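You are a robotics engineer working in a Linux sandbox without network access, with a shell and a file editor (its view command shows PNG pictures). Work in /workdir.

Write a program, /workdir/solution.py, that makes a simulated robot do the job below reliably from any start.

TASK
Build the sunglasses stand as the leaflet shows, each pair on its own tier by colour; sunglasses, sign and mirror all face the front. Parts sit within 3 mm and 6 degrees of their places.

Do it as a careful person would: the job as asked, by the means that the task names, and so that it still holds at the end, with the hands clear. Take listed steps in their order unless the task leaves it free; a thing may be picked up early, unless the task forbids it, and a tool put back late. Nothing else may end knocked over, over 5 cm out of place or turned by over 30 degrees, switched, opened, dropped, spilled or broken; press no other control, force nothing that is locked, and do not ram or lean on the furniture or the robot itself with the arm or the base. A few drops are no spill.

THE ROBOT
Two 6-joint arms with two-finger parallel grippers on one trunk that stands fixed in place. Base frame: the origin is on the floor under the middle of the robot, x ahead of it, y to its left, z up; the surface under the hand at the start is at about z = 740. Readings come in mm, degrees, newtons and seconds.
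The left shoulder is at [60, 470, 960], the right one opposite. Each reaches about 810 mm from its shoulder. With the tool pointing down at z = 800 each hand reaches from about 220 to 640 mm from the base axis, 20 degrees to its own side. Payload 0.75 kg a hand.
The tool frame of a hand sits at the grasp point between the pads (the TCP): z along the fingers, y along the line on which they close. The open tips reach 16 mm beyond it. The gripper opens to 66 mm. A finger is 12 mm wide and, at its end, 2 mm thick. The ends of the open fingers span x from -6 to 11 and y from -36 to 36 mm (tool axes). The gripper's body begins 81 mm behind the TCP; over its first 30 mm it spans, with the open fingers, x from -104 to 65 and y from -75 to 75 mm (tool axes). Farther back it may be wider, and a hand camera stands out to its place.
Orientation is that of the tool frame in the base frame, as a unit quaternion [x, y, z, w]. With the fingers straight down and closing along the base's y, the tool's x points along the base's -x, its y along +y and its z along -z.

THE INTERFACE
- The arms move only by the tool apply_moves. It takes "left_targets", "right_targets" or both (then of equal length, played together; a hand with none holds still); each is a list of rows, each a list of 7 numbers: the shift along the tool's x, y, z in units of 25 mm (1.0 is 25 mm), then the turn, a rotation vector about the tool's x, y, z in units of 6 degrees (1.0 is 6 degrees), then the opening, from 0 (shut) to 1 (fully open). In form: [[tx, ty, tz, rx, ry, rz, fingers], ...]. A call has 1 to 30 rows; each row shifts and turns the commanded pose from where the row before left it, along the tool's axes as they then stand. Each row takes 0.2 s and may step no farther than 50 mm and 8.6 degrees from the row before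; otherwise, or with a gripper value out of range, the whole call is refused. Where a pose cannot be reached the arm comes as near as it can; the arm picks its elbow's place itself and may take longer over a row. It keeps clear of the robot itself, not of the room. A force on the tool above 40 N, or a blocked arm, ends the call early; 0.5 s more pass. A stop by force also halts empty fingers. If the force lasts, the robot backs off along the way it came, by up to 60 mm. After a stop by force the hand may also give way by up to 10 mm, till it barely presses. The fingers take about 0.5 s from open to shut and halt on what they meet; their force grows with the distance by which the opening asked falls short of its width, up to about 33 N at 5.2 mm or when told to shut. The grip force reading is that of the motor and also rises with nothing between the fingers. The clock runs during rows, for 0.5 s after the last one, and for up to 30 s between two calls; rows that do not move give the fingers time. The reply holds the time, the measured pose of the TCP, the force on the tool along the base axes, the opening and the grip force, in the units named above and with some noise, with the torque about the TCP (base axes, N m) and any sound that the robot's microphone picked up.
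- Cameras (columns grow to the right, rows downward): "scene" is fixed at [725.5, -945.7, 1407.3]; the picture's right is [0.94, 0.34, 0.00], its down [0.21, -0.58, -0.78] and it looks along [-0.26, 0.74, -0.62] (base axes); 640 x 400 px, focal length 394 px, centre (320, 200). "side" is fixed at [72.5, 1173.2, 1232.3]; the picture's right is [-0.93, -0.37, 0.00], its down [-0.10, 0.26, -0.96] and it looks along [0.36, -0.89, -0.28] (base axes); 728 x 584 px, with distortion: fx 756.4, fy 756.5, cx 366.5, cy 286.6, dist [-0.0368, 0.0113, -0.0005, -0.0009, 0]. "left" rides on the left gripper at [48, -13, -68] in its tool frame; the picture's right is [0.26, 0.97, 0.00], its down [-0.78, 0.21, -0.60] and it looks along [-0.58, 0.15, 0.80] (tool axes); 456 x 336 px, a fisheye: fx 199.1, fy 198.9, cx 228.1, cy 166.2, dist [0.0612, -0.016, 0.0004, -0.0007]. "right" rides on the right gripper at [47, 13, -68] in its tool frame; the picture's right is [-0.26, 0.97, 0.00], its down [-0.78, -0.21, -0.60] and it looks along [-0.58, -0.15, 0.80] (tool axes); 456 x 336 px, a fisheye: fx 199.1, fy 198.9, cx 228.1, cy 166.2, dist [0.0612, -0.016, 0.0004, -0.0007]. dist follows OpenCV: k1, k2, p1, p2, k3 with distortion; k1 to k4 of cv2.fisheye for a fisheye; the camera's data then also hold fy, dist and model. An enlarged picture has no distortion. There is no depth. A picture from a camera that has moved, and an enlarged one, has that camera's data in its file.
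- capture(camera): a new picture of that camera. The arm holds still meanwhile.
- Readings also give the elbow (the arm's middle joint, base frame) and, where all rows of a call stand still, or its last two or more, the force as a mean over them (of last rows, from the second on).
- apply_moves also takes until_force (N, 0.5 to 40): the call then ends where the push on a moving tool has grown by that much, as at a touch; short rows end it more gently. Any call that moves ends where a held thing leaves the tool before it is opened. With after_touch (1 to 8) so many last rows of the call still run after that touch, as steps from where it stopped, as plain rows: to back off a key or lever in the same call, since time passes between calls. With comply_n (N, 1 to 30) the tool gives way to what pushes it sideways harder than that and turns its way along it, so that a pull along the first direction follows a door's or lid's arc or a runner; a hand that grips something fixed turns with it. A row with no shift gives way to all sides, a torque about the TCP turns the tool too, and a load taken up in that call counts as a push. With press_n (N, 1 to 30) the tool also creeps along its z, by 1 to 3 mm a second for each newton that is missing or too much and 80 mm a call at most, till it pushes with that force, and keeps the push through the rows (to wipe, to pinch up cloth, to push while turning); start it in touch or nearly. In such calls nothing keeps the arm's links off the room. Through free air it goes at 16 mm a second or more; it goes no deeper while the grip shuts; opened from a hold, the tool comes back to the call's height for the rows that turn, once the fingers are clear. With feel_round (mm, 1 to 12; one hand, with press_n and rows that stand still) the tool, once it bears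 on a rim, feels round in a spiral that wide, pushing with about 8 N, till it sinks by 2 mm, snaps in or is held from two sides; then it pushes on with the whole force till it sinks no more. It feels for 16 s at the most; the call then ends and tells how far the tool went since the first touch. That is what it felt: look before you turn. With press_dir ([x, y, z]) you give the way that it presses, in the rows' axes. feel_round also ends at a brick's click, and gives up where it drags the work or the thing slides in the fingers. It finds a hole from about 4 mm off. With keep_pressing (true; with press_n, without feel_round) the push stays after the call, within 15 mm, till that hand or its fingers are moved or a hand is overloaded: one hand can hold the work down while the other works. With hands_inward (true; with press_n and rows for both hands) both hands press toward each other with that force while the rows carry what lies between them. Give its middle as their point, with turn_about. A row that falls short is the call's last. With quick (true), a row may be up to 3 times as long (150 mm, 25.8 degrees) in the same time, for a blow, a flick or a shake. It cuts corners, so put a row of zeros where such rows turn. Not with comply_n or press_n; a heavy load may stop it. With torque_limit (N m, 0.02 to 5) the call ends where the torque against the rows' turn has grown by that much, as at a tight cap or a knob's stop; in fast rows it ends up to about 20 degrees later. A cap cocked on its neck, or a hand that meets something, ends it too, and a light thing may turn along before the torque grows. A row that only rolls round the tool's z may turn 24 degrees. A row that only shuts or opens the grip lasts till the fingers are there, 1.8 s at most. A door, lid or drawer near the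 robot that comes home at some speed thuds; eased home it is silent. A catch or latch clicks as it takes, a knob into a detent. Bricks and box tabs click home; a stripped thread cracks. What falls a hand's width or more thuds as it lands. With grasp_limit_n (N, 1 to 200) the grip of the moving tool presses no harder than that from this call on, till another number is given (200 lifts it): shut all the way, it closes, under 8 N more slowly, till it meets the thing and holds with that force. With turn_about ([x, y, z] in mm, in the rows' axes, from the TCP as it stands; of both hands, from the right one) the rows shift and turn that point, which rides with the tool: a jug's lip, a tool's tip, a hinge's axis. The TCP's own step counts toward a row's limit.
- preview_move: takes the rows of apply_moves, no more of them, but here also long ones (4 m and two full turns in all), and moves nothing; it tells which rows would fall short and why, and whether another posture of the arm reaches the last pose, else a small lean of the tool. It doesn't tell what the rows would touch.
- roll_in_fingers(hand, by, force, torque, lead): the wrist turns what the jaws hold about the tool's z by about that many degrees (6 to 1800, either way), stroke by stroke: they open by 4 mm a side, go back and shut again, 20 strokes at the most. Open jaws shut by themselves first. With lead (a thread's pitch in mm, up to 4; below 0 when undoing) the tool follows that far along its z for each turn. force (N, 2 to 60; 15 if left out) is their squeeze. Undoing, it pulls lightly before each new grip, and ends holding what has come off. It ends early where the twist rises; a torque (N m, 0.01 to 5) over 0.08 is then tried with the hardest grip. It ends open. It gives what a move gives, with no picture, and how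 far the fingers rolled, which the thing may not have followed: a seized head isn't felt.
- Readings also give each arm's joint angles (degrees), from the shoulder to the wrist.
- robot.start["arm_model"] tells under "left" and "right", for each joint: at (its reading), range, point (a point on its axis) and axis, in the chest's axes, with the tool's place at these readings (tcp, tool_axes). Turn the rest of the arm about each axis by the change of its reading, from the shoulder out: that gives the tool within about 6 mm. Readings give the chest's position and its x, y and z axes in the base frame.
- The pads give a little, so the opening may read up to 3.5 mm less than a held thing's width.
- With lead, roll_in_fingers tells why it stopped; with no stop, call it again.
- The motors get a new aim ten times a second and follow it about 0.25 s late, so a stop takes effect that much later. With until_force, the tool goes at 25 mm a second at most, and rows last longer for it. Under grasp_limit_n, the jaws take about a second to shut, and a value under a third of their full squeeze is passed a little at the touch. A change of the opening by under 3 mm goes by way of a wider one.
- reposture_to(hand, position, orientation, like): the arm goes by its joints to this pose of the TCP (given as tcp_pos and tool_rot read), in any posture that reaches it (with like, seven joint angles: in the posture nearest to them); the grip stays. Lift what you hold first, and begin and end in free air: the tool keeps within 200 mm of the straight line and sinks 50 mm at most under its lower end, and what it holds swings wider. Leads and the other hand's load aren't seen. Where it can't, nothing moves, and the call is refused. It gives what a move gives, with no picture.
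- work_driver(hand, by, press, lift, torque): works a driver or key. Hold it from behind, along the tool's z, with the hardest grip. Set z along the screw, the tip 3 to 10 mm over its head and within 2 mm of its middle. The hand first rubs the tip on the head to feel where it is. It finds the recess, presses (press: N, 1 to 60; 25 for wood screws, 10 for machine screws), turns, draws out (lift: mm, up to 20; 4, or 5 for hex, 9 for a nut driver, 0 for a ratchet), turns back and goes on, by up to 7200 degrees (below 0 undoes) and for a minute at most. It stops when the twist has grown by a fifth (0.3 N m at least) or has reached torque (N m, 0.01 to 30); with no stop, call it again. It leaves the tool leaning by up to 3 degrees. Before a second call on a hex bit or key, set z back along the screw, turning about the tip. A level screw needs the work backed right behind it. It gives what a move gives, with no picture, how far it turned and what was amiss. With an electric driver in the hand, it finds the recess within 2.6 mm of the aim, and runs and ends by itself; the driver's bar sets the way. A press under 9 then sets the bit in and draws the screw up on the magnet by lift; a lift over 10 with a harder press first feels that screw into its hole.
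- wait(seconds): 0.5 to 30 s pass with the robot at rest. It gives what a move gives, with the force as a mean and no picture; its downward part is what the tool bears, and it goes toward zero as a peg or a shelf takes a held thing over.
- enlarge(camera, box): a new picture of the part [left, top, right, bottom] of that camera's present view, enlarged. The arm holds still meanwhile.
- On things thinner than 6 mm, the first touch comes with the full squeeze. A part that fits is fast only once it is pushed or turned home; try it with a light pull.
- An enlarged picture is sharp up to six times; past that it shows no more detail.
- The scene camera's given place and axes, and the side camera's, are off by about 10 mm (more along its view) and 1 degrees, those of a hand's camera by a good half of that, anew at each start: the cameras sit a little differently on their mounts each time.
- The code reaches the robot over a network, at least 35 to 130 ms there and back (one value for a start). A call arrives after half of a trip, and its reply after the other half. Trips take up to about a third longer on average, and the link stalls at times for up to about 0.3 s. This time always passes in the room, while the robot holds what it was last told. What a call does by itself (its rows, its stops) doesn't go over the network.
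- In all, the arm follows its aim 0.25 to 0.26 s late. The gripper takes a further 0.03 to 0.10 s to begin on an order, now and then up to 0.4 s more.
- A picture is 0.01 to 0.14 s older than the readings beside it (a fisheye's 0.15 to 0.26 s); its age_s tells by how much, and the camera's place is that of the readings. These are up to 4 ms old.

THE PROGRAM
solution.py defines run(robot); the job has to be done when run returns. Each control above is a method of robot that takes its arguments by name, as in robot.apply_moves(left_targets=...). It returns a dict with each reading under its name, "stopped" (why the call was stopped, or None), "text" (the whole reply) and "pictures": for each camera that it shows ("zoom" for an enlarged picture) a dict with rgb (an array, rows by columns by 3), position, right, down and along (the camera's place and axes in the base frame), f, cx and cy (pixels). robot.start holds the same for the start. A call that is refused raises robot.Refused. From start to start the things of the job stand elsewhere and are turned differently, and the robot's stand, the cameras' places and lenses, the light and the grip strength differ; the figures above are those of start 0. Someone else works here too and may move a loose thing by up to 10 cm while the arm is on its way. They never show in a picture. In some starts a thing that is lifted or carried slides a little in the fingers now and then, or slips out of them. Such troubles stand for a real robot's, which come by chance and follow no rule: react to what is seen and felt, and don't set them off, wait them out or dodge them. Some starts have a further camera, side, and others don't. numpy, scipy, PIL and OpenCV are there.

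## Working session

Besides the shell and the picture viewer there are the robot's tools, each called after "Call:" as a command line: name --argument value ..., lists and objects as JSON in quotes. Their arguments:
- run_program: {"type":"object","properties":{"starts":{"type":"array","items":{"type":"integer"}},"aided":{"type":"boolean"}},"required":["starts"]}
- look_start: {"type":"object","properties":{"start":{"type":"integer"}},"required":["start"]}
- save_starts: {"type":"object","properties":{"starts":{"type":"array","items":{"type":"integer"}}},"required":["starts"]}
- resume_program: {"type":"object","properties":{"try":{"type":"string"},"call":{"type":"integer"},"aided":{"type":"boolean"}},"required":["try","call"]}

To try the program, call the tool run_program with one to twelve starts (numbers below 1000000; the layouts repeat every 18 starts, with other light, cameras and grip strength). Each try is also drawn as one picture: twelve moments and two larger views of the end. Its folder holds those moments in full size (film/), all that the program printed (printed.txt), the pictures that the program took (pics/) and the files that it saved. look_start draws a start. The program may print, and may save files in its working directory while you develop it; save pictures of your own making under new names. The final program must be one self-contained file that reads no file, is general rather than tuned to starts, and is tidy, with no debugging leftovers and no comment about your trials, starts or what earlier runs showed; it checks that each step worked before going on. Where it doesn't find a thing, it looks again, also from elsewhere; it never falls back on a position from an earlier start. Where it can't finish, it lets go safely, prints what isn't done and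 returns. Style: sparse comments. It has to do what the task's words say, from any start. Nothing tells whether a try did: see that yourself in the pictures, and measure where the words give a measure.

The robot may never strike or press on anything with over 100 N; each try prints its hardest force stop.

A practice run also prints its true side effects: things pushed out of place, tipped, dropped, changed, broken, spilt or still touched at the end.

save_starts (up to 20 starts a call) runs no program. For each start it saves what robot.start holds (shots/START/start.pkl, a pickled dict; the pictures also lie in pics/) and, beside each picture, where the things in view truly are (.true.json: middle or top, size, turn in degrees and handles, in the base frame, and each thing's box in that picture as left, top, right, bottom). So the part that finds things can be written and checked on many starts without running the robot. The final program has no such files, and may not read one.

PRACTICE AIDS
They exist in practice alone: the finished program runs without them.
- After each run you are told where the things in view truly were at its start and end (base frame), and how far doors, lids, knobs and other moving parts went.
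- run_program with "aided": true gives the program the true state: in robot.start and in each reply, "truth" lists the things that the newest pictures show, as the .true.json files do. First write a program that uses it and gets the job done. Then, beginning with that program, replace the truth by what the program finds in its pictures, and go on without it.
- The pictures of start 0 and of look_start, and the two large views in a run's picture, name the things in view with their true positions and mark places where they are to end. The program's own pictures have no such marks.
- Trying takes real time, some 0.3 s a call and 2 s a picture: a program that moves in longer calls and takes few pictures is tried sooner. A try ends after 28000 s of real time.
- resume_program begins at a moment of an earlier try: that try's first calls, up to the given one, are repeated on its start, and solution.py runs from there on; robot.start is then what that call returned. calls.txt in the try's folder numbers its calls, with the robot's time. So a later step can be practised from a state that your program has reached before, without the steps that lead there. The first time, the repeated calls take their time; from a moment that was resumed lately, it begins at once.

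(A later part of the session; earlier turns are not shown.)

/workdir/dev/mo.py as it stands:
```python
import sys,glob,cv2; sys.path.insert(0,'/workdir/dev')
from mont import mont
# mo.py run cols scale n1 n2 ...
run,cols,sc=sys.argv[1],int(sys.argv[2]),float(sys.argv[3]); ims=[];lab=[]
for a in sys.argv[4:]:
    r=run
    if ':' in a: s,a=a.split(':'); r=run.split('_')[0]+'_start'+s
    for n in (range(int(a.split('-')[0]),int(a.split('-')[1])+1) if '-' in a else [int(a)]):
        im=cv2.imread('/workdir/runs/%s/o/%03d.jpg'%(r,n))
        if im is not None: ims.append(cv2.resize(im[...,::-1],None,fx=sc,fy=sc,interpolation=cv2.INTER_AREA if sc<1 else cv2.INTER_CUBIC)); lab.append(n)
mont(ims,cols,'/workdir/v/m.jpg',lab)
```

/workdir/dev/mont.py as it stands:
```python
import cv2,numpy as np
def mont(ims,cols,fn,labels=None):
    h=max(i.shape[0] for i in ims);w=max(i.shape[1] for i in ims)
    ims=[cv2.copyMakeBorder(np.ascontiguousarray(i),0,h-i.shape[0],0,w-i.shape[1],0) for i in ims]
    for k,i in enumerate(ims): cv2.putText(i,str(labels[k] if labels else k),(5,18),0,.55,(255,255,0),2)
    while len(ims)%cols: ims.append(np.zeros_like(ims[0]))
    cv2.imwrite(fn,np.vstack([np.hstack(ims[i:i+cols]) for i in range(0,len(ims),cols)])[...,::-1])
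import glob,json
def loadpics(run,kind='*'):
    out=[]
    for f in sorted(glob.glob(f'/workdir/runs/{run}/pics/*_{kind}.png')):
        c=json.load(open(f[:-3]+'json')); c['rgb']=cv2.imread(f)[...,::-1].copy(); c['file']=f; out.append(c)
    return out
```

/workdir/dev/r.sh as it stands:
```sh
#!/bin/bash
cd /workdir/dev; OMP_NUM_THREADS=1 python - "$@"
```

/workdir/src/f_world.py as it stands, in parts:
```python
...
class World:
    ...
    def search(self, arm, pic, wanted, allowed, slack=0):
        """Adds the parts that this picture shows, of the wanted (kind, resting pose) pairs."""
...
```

```bash
cd /workdir; grep -a -v -e '  found' -e '  tried' runs/034_start199/log.txt | sed -n '/CHECKPOINT 602 mirror/,$p' | grep -a -E "try|TROUBLE|wider|RESULT|home|GRASP|PARK" | cut -c1-170; grep -a -v -e '  found' -e '  tried' runs/034_start199/log.txt | grep -a -B16 "RESULT mirror" | cut -c1-170; python dev/mo.py 034_start199 3 1 155-158 162 187;  for d in runs/03[134]_*; do echo -n "$(basename $d) "; for k in sign mirror; do echo -n "$k: $(sed -n "/CHECKPOINT.* $k/,/RESULT $k/p" $d/log.txt | grep -a -c '  try')  "; done; sed -n "/CHECKPOINT.* mirror/,/RESULT mirror/p" $d/log.txt | grep -a -E "held|wider mirror" | sed -E 's/ +/ /g' | tr '\n' ' ' | cut -c1-150; echo; done
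```

```text
 830 GRASP mirror left 65 [628.1 344.  758.1] tilt 45.0 skew 0 at [ 0.  0. 50.]
 839   wider mirror [ 0.5 -3.  -0.9 -2.7  0.2 -0. ] 0.57 61
 875   try 0 False [0. 0.] [0. 0.]
 913   try 1 False [0. 0.] [0. 0.]
 960   try 2 False [0. 0.] [0. 0.]
1005   try 3 False [-0.3 -1. ] [-0.3 -1. ]
1051   try 4 False [0.3 1.3] [0.3 1.3]
1090   try 5 False [ 1.7 -0.7] [ 1.7 -0.7]
1129   try 6 False [-1.7  0.3] [-1.7  0.3]
1171   try 7 False [-0.3 -2. ] [-0.3 -2. ]
1210   try 8 False [1.3 1.3] [1.3 1.3]
1251   try 9 False [-1.3  1.7] [-1.3  1.7]
1296   try 10 False [-2. -1.] [-2. -1.]
1341   try 11 False [ 1.7 -1.3] [ 1.7 -1.3]
1343 TROUBLE the mirror does not go in 
1394   try 0 False [0. 0.] [0. 0.]
1437   try 1 False [0. 0.] [0. 0.]
1481   try 2 False [0. 0.] [0. 0.]
1527   try 3 False [-0.3 -1. ] [-0.3 -1. ]
1575   try 4 False [0.3 1.3] [0.3 1.3]
1617   try 5 False [ 1.7 -0.7] [ 1.7 -0.7]
1656   try 6 False [-1.7  0.3] [-1.7  0.3]
1695   try 7 False [-0.3 -2. ] [-0.3 -2. ]
1737   try 8 False [1.3 1.3] [1.3 1.3]
1776   try 9 False [-1.3  1.7] [-1.3  1.7]
1821   try 10 False [-2. -1.] [-2. -1.]
1859   try 11 False [ 1.7 -1.3] [ 1.7 -1.3]
1862 TROUBLE the mirror does not go in 
1904   try 0 False [0. 0.] [0. 0.]
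1941   try 1 False [0. 0.] [0. 0.]
1968   try 2 False [0. 0.] [0. 0.]
1998   try 3 False [-0.3 -1. ] [-0.3 -1. ]
2046   try 4 False [0.3 1.3] [0.3 1.3]
2084   try 5 False [ 1.7 -0.7] [ 1.7 -0.7]
2125   try 6 False [-1.7  0.3] [-1.7  0.3]
2175   home -0.9
2175   try 7 True [-0.3 -2. ] [-0.3 -2. ]
2179   RESULT mirror True 0.78 0.74 [ 0.3 -0.3 -0.5 -0.1 -0.2 -0.1]
2125   try 6 False [-1.7  0.3] [-1.7  0.3]
2130   carry   [-0.1  2.3 -0.  -0.2 -0.4  0.6] [-5.4  8.8 -4.7]
2131 L196 l mirror[0.74 0.50 0.85 n58 s0.1] !cap[0.00 0.00 0.00 n0 s0.0] !post[0.00 0.00 0.00 n0 s0.0] pink[0.52 0.45 0.60 n286 s0.2] !beam[0.00 0.00 0.00 n0 s0.0] tbar[0
2131 CHECKPOINT 976 enter
2135   carry   [ 0.8 -1.1  0.9  0.4  0.3 -0.3] [ 7.3 -7.9  2.5]
2135   carry   [ 0.6 -0.8 -0.1  0.1 -0.1 -0.4] [ 7.  -8.   1.8]
2136   carry   [-0.2  0.2  0.1  0.2 -0.1  0. ] [ 5.1 -5.8  0.4]
2138   carry T [ 0.2  0.2 -0.5  0.1 -0.1 -0.3] [-2.6  2.7  0.4]
2143   carry T [-0.2 -3.  -0.9 -0.5  0.3 -0.2] [ 6.3 -5.9  1. ]
2155   carry T [ 1.3 -1.8 -0.3 -0.4 -0.2  0.1] [ 5.8 -7.4  1.8]
2159   carry T [ 2.9 -0.7 -0.1 -0.1 -0.2  0.1] [ 5.3 -7.   2.2]
2167   carry T [ 1.2 -0.8 -0.6 -0.1 -0.2 -0. ] [-3.9  5.4 -4.5]
2175   carry T [ 0.6 -2.4 -0.9 -0.1 -0.3  0.1] [-0.3  1.1 -0.8]
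2175   home -0.9
2175   try 7 True [-0.3 -2. ] [-0.3 -2. ]
2179 L197 l mirror[0.78 0.50 0.95 n66 s0.4] cap[0.66 0.50 0.93 n43 s0.7] !post[0.00 0.00 0.00 n0 s0.0] pink[0.64 0.33 0.82 n291 s0.5] !beam[0.00 0.00 0.00 n0 s0.0] tbar[0
2179   RESULT mirror True 0.78 0.74 [ 0.3 -0.3 -0.5 -0.1 -0.2 -0.1]
031_start162 sign: 1  mirror: 1   713 held [-0.2 -0. 1.1 0.2 0.2 0.1] 

031_start164 sign: 1  mirror: 1   742 held [ 0.3 -0. -0.3 -0.3 -0.6 -0.2] 

031_start166 sign: 1  mirror: 1   695 held [-0.8 0. 1. -0.3 0.2 -0.2] 

031_start167 sign: 1  mirror: 1   726 held [ 1.3 -0.1 -0.1 0.1 -0.1 0.1] 

031_start168 sign: 1  mirror: 1   755 held [-0. 0.1 1.6 -0.2 -0. -0. ] 

031_start170 sign: 1  mirror: 1   718 held [-0.1 -0. 0.2 -0.2 -0. -0.1] 

031_start172 sign: 1  mirror: 1   807 held [-1.1 -0.1 -0.4 -0.1 -0. 0. ]  856 wider mirror [-1. 0.1 -2.2 -0.2 0.5 0.1] 0.45 67 

031_start174 sign: 1  mirror: 1   725 held [-0.6 -0. 1.2 0.3 0.1 0. ] 

031_start176 sign: 2  mirror: 1   694 wider mirror False 0.24 94  700 held [ 0.3 0. -0.3 -0. 1.2 0.2] 

031_start179 sign: 1  mirror: 1   748 held [-0.7 0. 0.5 -0.3 0.2 -0. ] 

033_start181 sign: 1  mirror: 1   761 wider mirror [ 0.2 -0.4 -1.3 -0.3 0.5 -0.3] 0.57 49  761 held [-0.1 0.1 0.6 0. -0.1 -0.2] 

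033_start185 sign: 1  mirror: 0  
033_start187 sign: 1  mirror: 2   936 held [-0.4 -0.1 -0.1 -0.2 -0.1 -0.2]  958 wider mirror [ 4.5 1.5 2.8 1.9 -3.5 -0.6] 0.40 58 

033_start189 sign: 1  mirror: 1   859 held [ 0.2 0.1 0.4 0.2 -0.1 0.1] 

033_start190 sign: 1  mirror: 1   854 held [ 0.6 0. -0.9 -0.3 -0.1 -0.3] 

033_start191 sign: 1  mirror: 1   939 held [-0.2 0. 0.3 0.2 -0.1 0.1] 

033_start192 sign: 1  mirror: 1   859 held [-0. 0. 1.3 0.2 0. 0. ] 

033_start193 sign: 2  mirror: 1   763 held [ 0.3 0.4 0.6 -1.1 0.1 -1.6] 

034_start194 sign: 1  mirror: 1   751 held [ 0.5 0. -0.4 0.1 -0.2 0.3]  757 wider mirror [ 0.2 0.1 -0.7 -0.2 0.6 0. ] 0.39 61 

034_start195 sign: 0  mirror: 0  
034_start196 sign: 1  mirror: 2   961 held [-0.4 -0.1 -0.3 -0.4 0.3 0.3] 

034_start197 sign: 1  mirror: 1   810 held [-0.6 -0. -0.3 -0.1 -0.3 -0.2] 

034_start198 sign: 1  mirror: 1  1014 held [-0.8 0. -0.1 0.2 -0.2 -0. ] 

034_start199 sign: 2  mirror: 32   839 wider mirror [ 0.5 -3. -0.9 -2.7 0.2 -0. ] 0.57 61  839 held [-0.2 0.6 1.2 -2. 0.1 -2.1] 

034_start200 sign: 1  mirror: 1   864 held [ 0.7 0. 0.3 0.1 -0.4 0.1] 

034_start201 sign: 1  mirror: 1   886 held [-0.3 -0.1 1. -0.2 -0.5 0. ] 

034_start202 sign: 1  mirror: 1   805 held [-0.5 -0. -0.2 -0.2 0.1 -0.1] 

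034_start203 sign: 1  mirror: 1   862 held [ 0.3 -0.1 0.4 0.1 -0.4 -0.1] 
```

View /workdir/v/m.jpg

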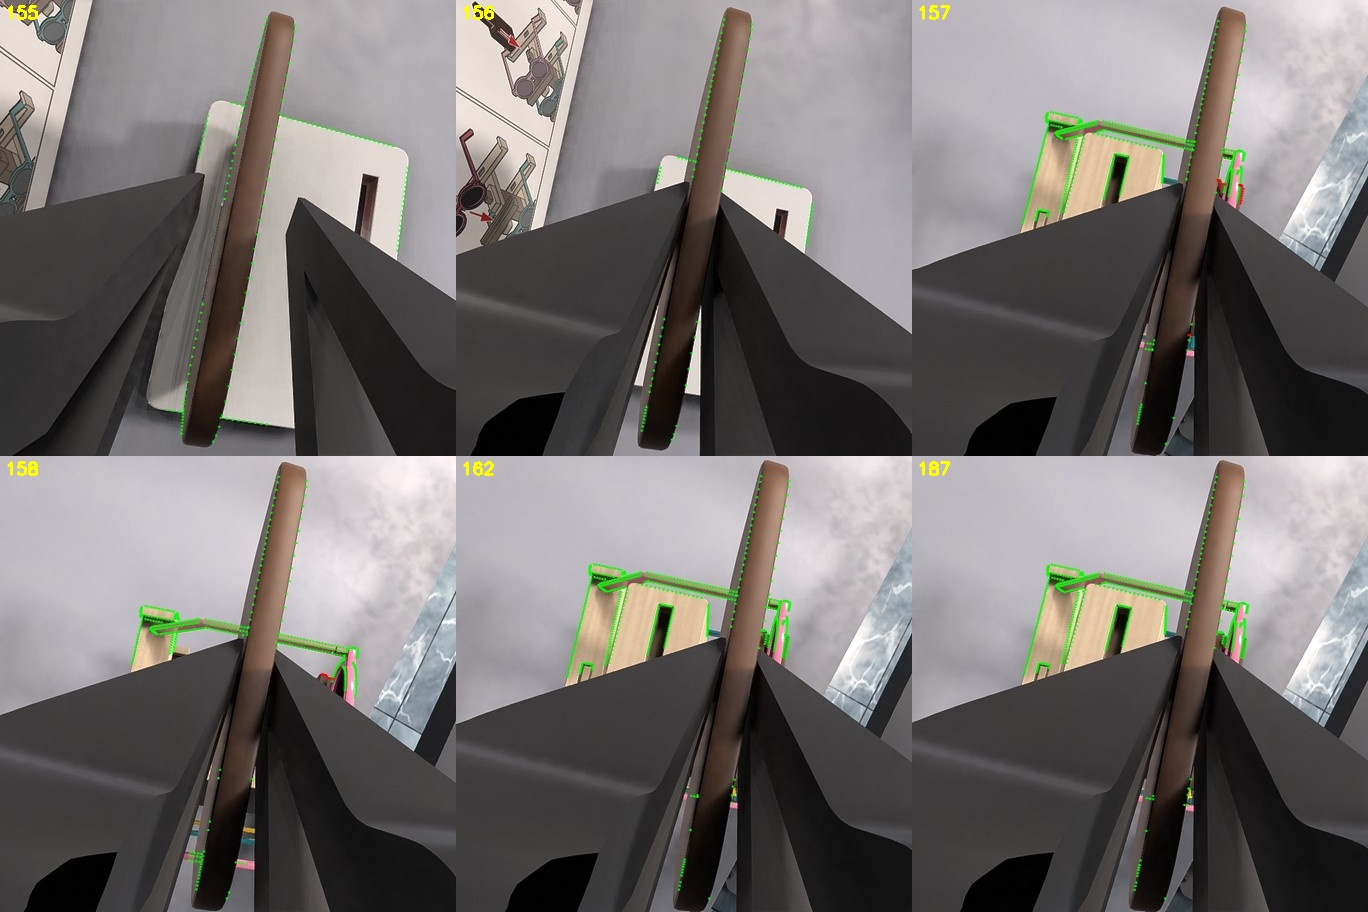

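```bash
cd /workdir; dev/r.sh <<'EOF'
import re,glob,numpy as np,collections
np.set_printoptions(precision=2,suppress=True,linewidth=170)
D=collections.defaultdict(list)
for f in glob.glob('/workdir/runs/03[0134]_*/log.txt'):
    for l in open(f,errors='ignore'):
        if 'GRASP' in l:
            m=re.search(r'GRASP (.*) (left|right) .*skew (-?\d+)',l); k=m[1].split()[-1]+('/skew' if int(m[3]) else '')
        if '  held [' in l: D[k].append([float(v) for v in l.split('[')[1].split(']')[0].split()])
for k,v in sorted(D.items()):
    v=np.array(v); print('%-16s'%k,len(v),'rms',np.sqrt((v**2).mean(0)),'p95',np.percentile(abs(v),95,0),'max',abs(v).max(0))
EOF
sed -n 1,140p src/f_world.py
```

```text
bar              226 rms [0.78 0.09 0.8  0.23 0.31 0.17] p95 [1.5  0.2  1.6  0.47 0.6  0.3 ] max [2.1 0.3 4.  0.8 1.8 0.7]
bar/skew         41 rms [4.09 0.22 4.06 0.79 0.55 0.97] p95 [7.5 0.4 7.  1.4 1.  1.6] max [ 9.1  1.1 10.3  1.6  2.1  1.9]
beam             109 rms [0.79 0.06 0.69 0.26 0.39 0.16] p95 [1.5  0.1  1.3  0.5  0.76 0.3 ] max [2.4 0.2 1.8 0.7 1.2 0.4]
cap              35 rms [0.85 0.07 0.67 0.26 0.43 0.19] p95 [1.46 0.13 1.26 0.56 0.8  0.43] max [1.9 0.2 1.6 1.  1.4 0.6]
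mirror           33 rms [0.52 0.15 0.71 0.61 0.32 0.49] p95 [0.92 0.4  1.42 1.46 0.54 1.  ] max [1.3 0.6 1.6 2.4 1.2 2.1]
post             140 rms [0.82 0.06 0.96 0.22 0.44 0.24] p95 [1.5 0.1 1.5 0.4 0.4 0.5] max [3.  0.3 6.6 1.3 4.3 1. ]
sign             34 rms [0.67 0.21 0.79 1.19 0.65 0.56] p95 [1.13 0.5  1.33 2.51 1.17 0.95] max [1.3 0.8 2.6 5.6 3.  2.7]
sunglasses       135 rms [0.97 0.14 1.15 0.49 0.63 0.32] p95 [2.   0.3  2.16 0.93 1.23 0.73] max [2.5 0.5 3.6 2.1 2.6 1.2]
from c_parts import *  #D
from e_arm import *  #D

# ---------------------------------------------------------------- what is known of the arms and the parts

CALIBRATION_DOUBT = np.r_[[2.5, 2, 2, 3, 2, 3], [0, 0.15, 0.3, 0.5, 0.8, 0], [3, 3, 3, 0.3, 0.3, 0.3], LOCAL_DOUBT,
                          [4, 4, 9, 0.6, 0.6, 0.6]]
PROPPED = np.array([0, 0, 7, 5, 5, 0])
MODEL_DOUBT = np.array([0.15, 0.15, 0.2, 0.2, 0.2, 0.15])


def on_table(shift, turn):
    return np.array([shift, shift, 0.2, 0.1, 0.1, turn])


def lying(T, rest):
    """The pose near T in which a part lies on the table in this way."""
    level = T @ inv(rest)
    return flat(*level[:2, 3], TABLE, heading(level[:3, 0])) @ rest


class Part:
    """A thing and its pose: in the base frame, or in the tool's frame while a hand holds it."""

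    def __init__(self, kind, shape, T, span):
        self.kind, self.shape, self.T, self.span = kind, shape, T, span
        self.hand, self.built, self.score, self.unseen = None, False, 0.0, False
        self.parent = self.place = self.shuns = None

    def where(self):
        return self.hand.tool() @ self.T if self.hand else self.T


class World:
    """One Kalman filter over both arms' calibration and the poses of all parts."""

    def __init__(self, arms):
        self.arms, self.parts, self.cov = arms, [], np.zeros((0, 0))
        for arm in arms:
            arm.span, arm.seen_from = self.extend(CALIBRATION), arm.q
            self.cov[arm.span, arm.span] = np.diag(CALIBRATION_DOUBT ** 2)

    def extend(self, n):
        self.cov = np.pad(self.cov, (0, n))
        return slice(len(self.cov) - n, len(self.cov))

    def add(self, kind, T, doubt):
        part = Part(kind, SHAPES[kind], T, self.extend(6))
        self.parts.append(part)
        self.put(part, T, doubt)
        return part

    def put(self, part, T, doubt, hand=None, link=None):
        """Sets a part's pose anew; link tells how it moves with the filter's other numbers."""
        part.T, part.hand = T, hand
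        link = np.zeros((6, len(self.cov))) if link is None else link
        shared = link @ self.cov
        own = shared @ link.T
        self.cov[part.span], self.cov[:, part.span] = shared, shared.T
        self.cov[part.span, part.span] = own
        self.blur([part], doubt)

    def tie(self, part, parent, T, doubt):
        """Sets a part at the pose T in another's frame."""
        link = np.zeros((6, len(self.cov)))
        link[:, parent.span] = adjoint(inv(T))
        self.put(part, parent.T @ T, doubt, None, link)

    def blur(self, parts, doubt):
        """Adds a shared doubt, given along the axes of the base or, for a held part, at the fingertips."""
        frame, root = pose(PINCH if parts[0].hand else parts[0].T[:3, 3]), np.zeros((len(self.cov), 6))
        for part in parts:
            root[part.span] = adjoint(inv(part.T) @ frame) * doubt
        self.cov += root @ root.T

    def age(self, arm, kept=1.0):
        """The part of an arm's error that the calibration lacks changes as the arm moves or bears a load."""
        way = norm((arm.q - arm.seen_from) * [1, 1, 1, 0.7, 0.7, 0.4])
        kept *= np.exp(-(way / 50) ** 2 - way / 400 - 0.001)
        rows = np.arange(arm.span.start, arm.span.stop)
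        local = rows[LOCAL]
        self.cov[local] *= kept
        self.cov[:, local] *= kept
        self.cov[local, local] += (1 - kept ** 2) * LOCAL_DOUBT ** 2
        self.cov[rows, rows] += (1 - kept ** 2) * (0.01 * CALIBRATION_DOUBT) ** 2
        arm.cal[LOCAL] *= kept
        arm.seen_from = arm.q

    def predict(self, arm, part):
        """A part's pose in an arm's camera, and how that depends on the filter's numbers."""
        link = np.zeros((6, len(self.cov)))
        if part.span:
            link[:, part.span] = np.eye(6)
        if part.hand is arm:
            T = inv(arm.eye()) @ part.T
            link[:, arm.span][:, MOUNT] = -adjoint(inv(T))
        else:
            T = inv(arm.camera()) @ part.T
            link[:, arm.span] = -adjoint(inv(part.T)) @ arm.sensitivity()
        return T, link

    def absorb(self, arm, part, fit):
        total = np.zeros(len(self.cov))
        for _ in range(2):
            T, link = self.predict(arm, part)
            sight = unit(inv(T)[:3, 3] - part.shape.centre)
            floor = np.diag(MODEL_DOUBT ** 2)
            floor[:3, :3] += np.outer(sight, sight) * (0.003 * norm(T[:3, 3])) ** 2
            floor *= max(1, fit.strain / 2.5) ** 4
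            shared = self.cov @ link.T
            gain = shared @ np.linalg.inv(np.eye(6) + fit.info @ (link @ shared + floor))
            step = gain @ (fit.info @ (twist(inv(T) @ fit.T) + link @ total) + fit.pull) - total
            total += step
            for other in self.arms:
                other.cal += step[other.span]
            for other in self.parts:
                other.T = other.T @ nudge(step[other.span])
        self.cov -= gain @ fit.info @ shared.T
        self.cov = (self.cov + self.cov.T) / 2
        part.score = fit.score

    def screens(self, arm, part):
        """The solids that may hide a part from an arm's camera, in that camera's frame."""
        view = inv(arm.camera())
        solids = [moved(fingers(other.width, -38 if other is arm else -60).screen, view @ other.tool())
                  for other in self.arms]
        target = app(view @ part.where(), part.shape.centre)
        for other in self.parts:
            T = view @ other.where()
            centre = app(T, other.shape.centre)
            along = np.clip(centre @ target / (target @ target), 0, 1)
            if other is not part and norm(centre - along * target) < other.shape.radius + along * part.shape.radius:
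                solids.append(moved(other.shape.screen, T))
        return np.concatenate(solids)

    def fit(self, arm, pic, part, extra=0.0):
        T, link = self.predict(arm, part)
        cov = 2 * link @ self.cov @ link.T + np.diag((2 * MODEL_DOUBT) ** 2) + extra
        return Fit(pic, part.shape, T, cov, self.screens(arm, part))
```

```bash
cd /workdir; for f in runs/03[0134]_*/log.txt; do grep -a -E "GRASP (sign|mirror)|  held|GRASP|  width" $f | awk -v f=$(echo $f | cut -c6-17) '/GRASP/{g=$0; w=""} /width/{w=$3} /held/{ if (g ~ /sign|mirror/) print f, g, w, $0}' ; done | sed -E 's/ +/ /g; s/\[ /[/g' | awk '{n=split($0,a,"held \\["); split(a[2],v," "); if (v[4]^2+v[6]^2>1) print}' | cut -c1-200
```

```text
030_start151 229 GRASP sign left 105 [614.6 264.7 758.1] tilt 45.0 skew 0 at [31. 0. 17.] 3.7 243 held [-0.3 0.7 -1.3 -2.9 0. -2.7]
030_start151 837 GRASP mirror left 95 [640.4 223.2 758. ] tilt 27.0 skew 0 at [36. 0. 46.] 4.8 847 held [-0.1 0.4 -0.5 -2.4 -0.4 -0.6]
030_start155 251 GRASP sign left 62 [468.7 345.6 757.7] tilt 18.0 skew 0 at [0. 0. 19.] 4.1 262 held [0.1 0.8 0.9 -5.6 -0.5 -1.6]
031_start176 137 GRASP sign left 61 [510.4 363.4 758. ] tilt 9.0 skew 0 at [0. 0. 19.] 3.8 146 held [0.8 0.4 0.1 -2.3 -1. -0.2]
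033_start193 751 GRASP mirror left 66 [490. 365.6 757.9] tilt 54.0 skew 0 at [0. 0. 50.] 4.8 763 held [0.3 0.4 0.6 -1.1 0.1 -1.6]
034_start199 830 GRASP mirror left 65 [628.1 344. 758.1] tilt 45.0 skew 0 at [0. 0. 50.] 4.9 839 held [-0.2 0.6 1.2 -2. 0.1 -2.1]
034_start201 248 GRASP sign left 20 [493.7 336.5 757.9] tilt 0.0 skew 0 at [0. 0. 19.] 4.0 261 held [1.3 -0.2 -2.6 -1.3 3. -0.6]
```

```bash
cd /workdir; sed -n 140,238p src/f_world.py; sed -n 70,243p src/d_vision.py
```

```text
    def locate_camera(self, arm, pic):
        """Finds how the camera sits on the hand, from a picture of the fingers."""
        tips = Part("fingers", fingers(arm.width), np.eye(4), None)
        tips.hand, pic.blind[:] = arm, False
        T, link = self.predict(arm, tips)
        fit = Fit(pic, tips.shape, T, link @ self.cov @ link.T + np.diag(MODEL_DOUBT ** 2), tips.shape.core[:0])
        if fit.score > 0.4:
            self.absorb(arm, tips, fit)
        return fit.score > 0.4

    def silhouettes(self, arm, pic, parts):
        mask, view = np.zeros(pic.rgb.shape[:2], np.uint8), inv(arm.camera())
        hulls = [app(inv(arm.eye()), points) for points in np.split(fingers(arm.width, -45).edges[:, :3], 2)]
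        for part in parts:
            hulls += list(app(view @ part.where(), part.shape.corners).reshape(-1, 8, 3))
        for points in hulls:
            if points[:, 2].min() > 1:
                cv2.fillConvexPoly(mask, cv2.convexHull(pic.project(points).clip(-9000, 9000).astype(np.int32)), 1)
        return cv2.dilate(mask, np.ones((5, 5), np.uint8)) > 0

    def proposals(self, arm, pic, shape, rest, known, allowed):
        """Poses on the table at which the shape's spots fall on unexplained patches of their own tint."""
        spots = shape.spots[shape.spots[:, 3:6] @ rest[2, :3] > -0.9]
        spots = spots[RNG.permutation(len(spots))[:90]]
        points, normals, tints = app(rest, spots[:, :3]), spots[:, 3:6] @ rest[:3, :3].T, spots[:, 6].astype(int)
        key, camera, period = tints.min(), arm.camera(), shape.period if abs(rest[2, 2]) > 0.99 else 360
        masks = {t: cv2.morphologyEx(np.uint8(pic.tints[t] > 0.5), cv2.MORPH_OPEN, np.ones((2, 2))) for t in set(tints)}
        pixels = np.argwhere(masks[key] & ~known)[:, ::-1]
        if len(pixels) < 60:
            return []
        costs = np.full((ANY + 1, *(pic.size[::-1] + 2)), 0.45, np.float32)
        for tint, mask in masks.items():
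            gap = cv2.distanceTransform(1 - mask, cv2.DIST_L2, 3) * (camera[2, 3] - TABLE) / pic.f[0]
            costs[tint, 1:-1, 1:-1] = np.where(known, 0.45, np.minimum(gap / 4, 1))

        def cost(cloud):
            T = inv(camera) @ pose(np.c_[cloud[:, :2], np.full(len(cloud), TABLE)], spin(2, cloud[:, 2]))
            uv = np.clip(np.rint(pic.project(app(T, points))) + 1, 0, pic.size + 1).astype(int)
            facing = (unit(inv(T)[:, None, :3, 3] - points) * normals).sum(2) > 0.1
            weight = np.where(facing, 1, 0.3 if shape.plain else 0.01)
            return (weight * costs[tints, uv[..., 1], uv[..., 0]]).sum(1) / weight.sum(1)

        yaw, anchor = RNG.uniform(0, 360, 2000), RNG.choice(points[tints == key], 2000)
        rays = pic.rays(RNG.choice(pixels, 2000)) @ camera[:3, :3].T
        hits = camera[:3, 3] + rays * (TABLE + anchor[:, 2:] - camera[2, 3]) / np.minimum(rays[:, 2:], -0.05)
        cloud = np.c_[(hits - (spin(2, yaw) @ anchor[..., None])[..., 0])[:, :2], yaw]
        for keep, jitter in ((24, 8), (18, 5), (12, 3), (8, 1.5), (6, 0)):
            cloud = cloud[allowed(cloud[:, :2])]
            if not len(cloud):
                return []
            value, leaders = cost(cloud), []
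            while len(leaders) < keep and value.min() < (0.7 if jitter else 0.3):
                leaders.append(cloud[value.argmin()])
                offset = cloud - leaders[-1]
                turn = (offset[:, 2] + period / 2) % period - period / 2
                value[(norm(offset[:, :2], axis=1) < 0.25 * shape.radius) & (abs(turn) < 25)] = 1
            cloud = np.repeat(np.reshape(leaders, (-1, 3)), 40 if jitter else 1, 0)
            spread = jitter * np.r_[[max(1, shape.radius / 90)] * 2, 1] * (np.arange(len(cloud)) % 40 > 0)[:, None]
            cloud = cloud + spread * RNG.normal(size=cloud.shape)
        return [flat(x, y, TABLE, yaw) @ rest for x, y, yaw in cloud]

    def guess(self, arm, pic, kind, T, slack):
        """Fits a shape near a pose that was proposed from this same picture; slack lets it lie less flat."""
        part = Part(kind, SHAPES[kind], T, None)
        seen, link = self.predict(arm, part)
        root = adjoint(inv(T) @ pose(app(T, part.shape.centre))) * (on_table(60, 30) + slack)
        sight, up = unit(inv(seen)[:3, 3] - part.shape.centre), T[2, :3]
        info = np.linalg.inv(2 * link @ self.cov @ link.T + root @ root.T + np.diag(MODEL_DOUBT ** 2))
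        across = (np.eye(3) - np.outer(sight, sight)) @ adjoint(pose(-part.shape.centre))[:3]
        info += across.T @ across / (2.5 + (part.shape.radius / 70) ** 2) ** 2
        info[3:, 3:] += np.outer(up, up) / 5 ** 2
        return Fit(pic, part.shape, seen, np.linalg.inv(info), self.screens(arm, part))

    def search(self, arm, pic, wanted, allowed, slack=0):
        """Adds the parts that this picture shows, of the wanted (kind, resting pose) pairs."""
        known, found = self.silhouettes(arm, pic, self.parts), []
        fits = [(self.guess(arm, pic, kind, T, slack), kind, rest) for kind, rest in wanted
                for T in self.proposals(arm, pic, SHAPES[kind], rest, known, allowed)]
        self.tried = [(f, k, arm.camera() @ f.T) for f, k, _ in fits if f.n]  #D
        for fit, kind, rest in sorted(fits, key=lambda f: -(f[0].score + f[0].weakest / 2) * f[0].fill):
            if fit.score < 0.44 or fit.weakest < 0.3 or fit.fill < 0.5 or fit.n < 40 or not self.missing(kind):
                continue
            if kind in SLOTS and fit.facing < 0.15:
                continue
            uv = pic.project(app(fit.T, SHAPES[kind].spots[:, :3]))
            shows = pic.inside(uv, 0)
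            if not shows.any() or known[tuple(uv[shows].astype(int).T[::-1])].mean() > 0.45:
                continue
            part = Part(kind, SHAPES[kind], lying(arm.camera() @ fit.T, rest), None)
            if shows.mean() > 0.75:
                part = self.add(kind, part.T, on_table(60, 30) + (0.5 * PROPPED if kind == "leaflet" else slack))
                self.absorb(arm, part, fit)
                found.append(part)
            known |= self.silhouettes(arm, pic, [part])
        return found

    def missing(self, kind):
        return COUNT[kind] - sum(part.kind == kind for part in self.parts)


def sample(layer, uv):
    uv = uv.astype(np.float32)
    return cv2.remap(layer, uv[..., 0], uv[..., 1], cv2.INTER_LINEAR, borderMode=cv2.BORDER_REPLICATE)


def hidden(points, solids):
    """Which points are cut off from the eye by convex solids, all in the camera's frame."""
    if not len(points) or not len(solids):
        return np.zeros(len(points), bool)
    planes = np.swapaxes(solids, 0, 1).astype(np.float32)
    slope = planes[..., :3] @ points.T.astype(np.float32) + 1e-12
    meet = planes[..., 3:] / slope
    return (np.where(slope < 0, meet, 0).max(0).clip(0) < np.where(slope > 0, meet, 1).min(0).clip(max=0.996)).any(0)


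def outline(shape, eye):
    """Where a shape's edges show from the eye: points, their outer sides, which are contours, which show at all."""
    E = shape.edges
    ray, n1, n2 = unit(eye - E[:, :3]), E[:, 6:9], E[:, 9:12]
    f1, f2 = (ray * n1).sum(1), (ray * n2).sum(1)
    contour = (f1 > 0) != (f2 > 0)
    side = unit(np.cross(E[:, 3:6], ray))
    side *= np.where((side * (n1 + n2)).sum(1) < 0, -1, 1)[:, None]
    points = E[:, :3] + E[:, 12:13] * np.where(contour[:, None], side, (n1 + n2) * 0.707)
    crease = (np.minimum(f1, f2) > 0.08) & (E[:, 12] < 1.4)
    grazing = (E[:, 14] < 0) & (f1 < 0.25)
    return points, side, contour, ((contour & (abs(E[:, 14]) > 0.5)) | crease) & ~grazing


class Trace:
    """Edge evidence across the visible edges of a shape at the pose T in the camera's frame."""

    def __init__(self, pic, shape, T, screens, reach, most=500):
        points, side, contour, shows = outline(shape, inv(T)[:3, 3])
        cam = app(T, points)
        uv = pic.project(cam)
        rows = np.flatnonzero(shows & pic.inside(uv) & (cam[:, 2] > 15))
        stride = max(1, len(rows) // (2 * most))
        rows = rows[::stride]
        rows = rows[pic.shows(cam[rows], np.concatenate([moved(shape.core, T), screens]))]
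        self.share = stride * len(rows) / max(1, shows.sum())
        flow = np.stack([pic.project(cam[rows] + 0.1 * axis) - uv[rows] for axis in T[:3, :3].T], 2) * 10
        along = (flow @ shape.edges[rows, 3:6, None])[..., 0]
        keep = np.flatnonzero(norm(along, axis=1) > 0.25 * pic.f[0] / norm(cam[rows], axis=1))
        self.extent = stride * abs(shape.edges[rows[keep], 14]).sum()
        keep = keep[np.linspace(0, len(keep) - 1, min(most, len(keep))).astype(int)]
        rows, flow, along = rows[keep], flow[keep], unit(along[keep])
        self.n, self.uv, self.contour = len(rows), uv[rows], contour[rows]
        self.rows = rows  #D
        if not self.n:
            return
        tint, weight = shape.edges[rows, 13].astype(int), shape.edges[rows, 14]
        normal = along[:, ::-1] * [1, -1]
        pull = (normal[:, None] @ flow)[:, 0]
        outward = np.where((pull * side[rows]).sum(1) < 0, -1, 1)[:, None]
        coarse = np.hypot(1, shape.rough * norm(pull, axis=1, keepdims=True))  # close by, the model's flaws show
        normal, along, pull = normal * outward * coarse, along * coarse, pull * outward / coarse
        self.normal = normal  #D
        self.slope = np.c_[pull, np.radians(np.cross(points[rows], pull))]
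        self.weight = abs(weight) * np.where(self.contour | (weight < 0), 1, 0.5)
        self.swell = (self.contour & (weight > 0.5)) * np.hypot(0.08 * norm(pull, axis=1), 0.25)

        steps = np.arange(-reach - 3, reach + 4)
        grid = self.uv[:, None] + steps[:, None] * normal[:, None]
        a, b, c = (sample(pic.colour, grid + k * along[:, None]) for k in (-1.5, 0, 1.5))
        mean = (a + b + c) / 3
        step = norm(mean[:, 4:-2] - mean[:, 2:-4], axis=2)
        contrast = np.maximum(step - 0.8 * norm(a - c, axis=2)[:, 3:-3], 0) / (mean[:, 3:-3, 0] + 25)
        dye = np.zeros(grid.shape[:2], np.float32)
        for k in np.unique(tint):
            dye[tint == k] = sample(pic.tints[k], grid[tint == k])
        inner, outer = np.maximum(dye[:, :-6], dye[:, 1:-5]), dye[:, 6:]
        rim = (self.contour & (weight > 0.5) & (tint != ANY))[:, None]
        suits = np.where(rim, inner * (1 - 0.45 * outer), np.maximum(inner, outer))
        strength = contrast / (contrast + 0.08) * (0.12 + 0.88 * suits) * pic.inside(grid[:, 3:-3], 1)
        peak = (step[:, 1:-1] >= step[:, :-2]) & (step[:, 1:-1] > step[:, 2:])
        curve = np.minimum(step[:, :-2] - 2 * step[:, 1:-1] + step[:, 2:], -1e-6)
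        spot, value = peak * (steps[4:-4] + 0.5 * (step[:, :-2] - step[:, 2:]) / curve), peak * strength[:, 1:-1]
        best = np.argsort(-value, axis=1)[:, :5]
        self.spot, self.value = np.take_along_axis(spot, best, 1), np.take_along_axis(value, best, 1)

    def match(self, shift, sigma):
        """Each sample's distance to its likeliest edge, and its weight."""
        gap = self.spot - shift[:, None]
        w = self.value ** 2 * np.exp(-0.5 * (gap / sigma) ** 2)
        total = w.sum(1)
        return (w * gap).sum(1) / (total + 1e-9), self.weight * total / (total + 0.08)

    def score(self, shift):
        """The mean support of the edges, and that of the edges which fix the worst supported direction."""
        support = (self.value * np.exp(-0.5 * (self.spot - shift[:, None]) ** 2)).max(1)
        weights = self.weight * (unit(self.slope[:, :3]) ** 4).T
        return support @ self.weight / self.weight.sum(), ((weights @ support + 2) / (weights.sum(1) + 4)).min()


def fill(pic, shape, T, screens):
    """How much of what should show of a shape has the right tint."""
    spots = shape.spots[(unit(inv(T)[:3, 3] - shape.spots[:, :3]) * shape.spots[:, 3:6]).sum(1) > 0.2]
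    cam = app(T, spots[:, :3])
    shows = pic.shows(cam, np.concatenate([moved(shape.core, T), screens]))
    u, v = np.rint(pic.project(cam[shows])).astype(int).T
    return (pic.tints[spots[shows, 6].astype(int), v, u].sum() + 1.5) / (shows.sum() + 2)


class Fit:
    """A shape's pose fitted to a picture's edges, from the guess T with covariance cov in the shape's frame."""

    def __init__(self, pic, shape, T, cov, screens):
        self.good = self.score = self.weakest = self.fill = self.facing = self.n = self.extent = self.strain = 0
        self.root = np.linalg.cholesky(cov)

        def trace(v, reach, most):
            return Trace(pic, shape, T @ nudge(self.root @ v), screens, reach, most)

        v = np.zeros(6)
        first = trace(v, 2, 60)
        self.expected = first.share
        if first.n < 8:
            return
        reach = int(np.clip(2.5 * np.percentile(norm(first.slope @ self.root, axis=1), 75), 5, 70))
        ranked, sigmas = [], (4, 3, 2, 2, 1.5, 1, 1) if reach > 6 else (2.5, 2, 1.5, 1, 1)
        for start in [v] + (self.starts(trace(v, reach, 220), reach) if reach > 6 else []):
            tr = trace(start, 10, 220)
            if tr.n >= 8:
                end, (score, weakest) = self.settle(tr, start, sigmas)
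                ranked.append(((0.75 * score + 0.25 * weakest) * min(1, tr.n / 30) - 0.004 * end @ end, end))
        v = max(ranked, key=lambda r: r[0])[1] if ranked else v
        for sigmas in ((2, 1.5, 1, 1), (1, 0.8, 0.8, 0.8)):
            tr = trace(v, 6, 500)
            if tr.n < 8:
                return
            v, scores = self.settle(tr, v, sigmas)
        self.T, self.n, self.extent, self.strain = T @ nudge(self.root @ v), tr.n, tr.extent, norm(v)
        self.score, self.weakest, self.fill = *scores, fill(pic, shape, self.T, screens)
        self.facing = self.fill - fill(pic, shape, self.T @ HALF_TURN, screens)
        needed = np.clip(0.27 + 0.055 * self.strain + (self.fill < 0.65), 0.3, 0.38) if reach > 20 else 0.3
        needed = max(needed, 0.08 * self.strain)
        shaded = (self.score > 0.55 or not shape.plain) and self.weakest > 0.3 and self.strain < 2
        self.good = self.score > needed and self.weakest > 0.15 and (self.fill > 0.3 or shaded) and self.n > 25
        self.trace = tr  #D

    def starts(self, tr, reach):
        slope, blur, grid = tr.slope @ self.root, max(1.5, reach / 12), np.arange(-reach, reach + 1)
        table = (tr.value[:, None] * np.exp(-0.5 * ((tr.spot[:, None] - grid[:, None]) / blur) ** 2)).max(2)
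        table = np.pad(table * tr.weight[:, None], ((0, 0), (1, 1))).astype(np.float32)
        cloud = RNG.normal(size=(1500, 6)) * RNG.uniform(0.3, 1.3, (1500, 1))
        for jitter in (0.3, 0.12, 0):
            index = np.clip(np.rint(cloud @ slope.T).astype(int) + reach + 1, 0, 2 * reach + 2)
            cloud = cloud[np.argsort(0.004 * tr.n * (cloud ** 2).sum(1) - table[np.arange(tr.n), index].sum(1))]
            if jitter:
                cloud = np.repeat(cloud[:100], 15, 0)
                cloud += jitter * RNG.normal(size=cloud.shape) * (np.arange(1500) % 15 > 0)[:, None]
        starts = []
        for v in cloud[:300]:
            if len(starts) < 4 and all(norm(slope @ (v - s)) > 1.5 * blur * np.sqrt(tr.n) for s in starts):
                starts.append(v)
        return starts

    def settle(self, tr, v, sigmas):
        """Least squares on the matched edges; a seventh unknown takes up that outlines look a little fat or thin."""
        slope, v, d = np.c_[tr.slope @ self.root, tr.swell], np.r_[v, 0], np.zeros(7)
        for sigma in sigmas:
            gap, w = tr.match(slope @ d, sigma)
            weighted = slope.T * w * 0.2 / sigma ** 2
            d = d + np.linalg.solve(weighted @ slope + np.eye(7), weighted @ gap - v - d)
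        gap, w = tr.match(slope @ d, sigmas[-1])
        w = w * 0.2 / sigmas[-1] ** 2
        shared = (tr.slope.T * w) @ tr.swell
        share = shared / (w @ tr.swell ** 2 + 1)
        self.info = (tr.slope.T * w) @ tr.slope - np.outer(share, shared)
        self.pull = (tr.slope.T * w) @ gap - share * ((w * tr.swell) @ gap - d[6])
        return (v + d)[:6], tr.score(slope @ d)
```

```bash
cd /workdir/dev; cat fake.py | head -80; cat fk.sh
```

```text
from off import *
import j_job as J, e_arm, traceback
e_arm.FRICTION[:]=0; e_arm.GIVE[:]=0; e_arm.DRAG[:]=0; e_arm.Arm.anchor=lambda s:None
NAME={'stand plinth':'plinth','tier beam':'beam','stand post':'post'}
class Robot(Stub):
    def __init__(s,st):
        super().__init__(st); s.T={n:pose(s.start[n+'_tcp_pos'],Rotation.from_quat(s.start[n+'_tool_rot']).as_matrix()) for n in('left','right')}; s.t=0; s.grab=0
    def apply_moves(s,left_targets=None,right_targets=None,**o):
        n='left' if left_targets else 'right'; rows=left_targets or right_targets; s.t+=.2*len(rows)+.7
        for r in rows: s.T[n]=s.T[n]@nudge(np.array(r[:6])*[25,25,25,6,6,6])
        return {n+'_tcp_pos':s.T[n][:3,3],n+'_tool_rot':Rotation.from_matrix(s.T[n][:3,:3]).as_quat(),n+'_grip_width':r[6]*66 or s.grab,n+'_force':[0,0,0],'stopped':None,'text':''}
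class Fake(J.Job):
    def look(s,arm,points,*first): arm.robot.t+=1.5; return list(first)
    def find_missing(s): pass
    def close_on(s,part,arm,g,*a):
        arm.robot.grab=J.GRIPS[part.kind].widths[g]-1; s.n+=1; G=J.GRIPS[part.kind].poses[g]; part.score=.6; s.note.append('%s%s%d%s'%(dbg.short(part.kind)[:2],arm.name[0].upper(),round(np.degrees(np.arctan2(G[2,0],-G[2,2]))),'s'*int(J.GRIPS[part.kind].skews[g]!=0))); return super().close_on(part,arm,g,*a)
    def set_down(s,*a): s.note[-1]='('+s.note[-1]+')'; return super().set_down(*a)
    def hand_over(s,*a): s.note.append('PASS'); return super().hand_over(*a)
    def tenon_shows(s,*a): return True
    def recover(s): raise KeyError
    def survey(s): s.surveyed=True
EXTRA=pickle.load(open('/workdir/dev/extra.pkl','rb')) if os.path.exists('/workdir/dev/extra.pkl') else {}
def make(st):
    W=Fake(Robot(st)); W.n=0; W.note=[]
    for t in truth(st):
        k=NAME.get(t['name'],t['name'])
        if 'sungl' in k: k={762:'yellow',761:'teal',763:'pink'}[round(t['centre'][2])]+' sunglasses'
        W.add(k,flat(*t['centre'][:2],TABLE,t['yaw']),on_table(1,1))
    for k,T in EXTRA[st%18].items(): W.add(k,T,on_table(1,1))
    if st>=18:
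        r=np.random.default_rng(st); M=pose((r.uniform(-10,10),r.uniform(-30,30),0))@about([450,0,0],r.uniform(-4,4))
        for p in W.parts: p.T=M@p.T
        for a in W.arms: a.cal[OFFSET]=r.normal(size=6)*[1,.8,1,2,1.2,2]
        for p in r.permutation([p for p in W.parts if p.kind not in('leaflet','holder','sign','mirror') and 'sungl' not in p.kind]):
            for _ in range(3):
                T=p.T@flat(0,0,0,r.uniform(0,360) if p.kind!='plinth' else 90*r.integers(4)+r.uniform(-10,10)); pts=app(T,p.shape.edges[::5,:3])
                if W.obstacles(p).distance(pts[None],table=False)[0]>12 and pts[:,0].min()>245: p.T=T; break
    return W
if __name__=='__main__':
    v=len(sys.argv)>2; SAID=[]; J.print=lambda *a:SAID.append(str(a[-1]))
    if not v: dbg.log=lambda *a:None
    for st in eval(sys.argv[1]):
        if st%18 not in EXTRA: continue
        W=make(st); t=time.time(); err=''
        try: err=W.build() or ''
        except (Trouble,KeyError) as e: err="FAIL "+SAID[-1]
        print(st,'cpu %.0f robot %.0f picks %d'%(time.time()-t,W.arms[0].robot.t,W.n),W.site is not None and W.site[:2,3].round(),err,' '.join(W.note),flush=True)
#!/bin/bash
cd /workdir/dev; export OMP_NUM_THREADS=1
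python fake.py "list($1)[0::2]" > /tmp/f0.txt 2>&1 & python fake.py "list($1)[1::2]" > /tmp/f1.txt 2>&1; wait
cat /tmp/f0.txt /tmp/f1.txt | sort -n | awk -v w=${2:-90} '/FAIL|Error|File/{print substr($0,1,330);next}{print substr($0,1,w)}'
```

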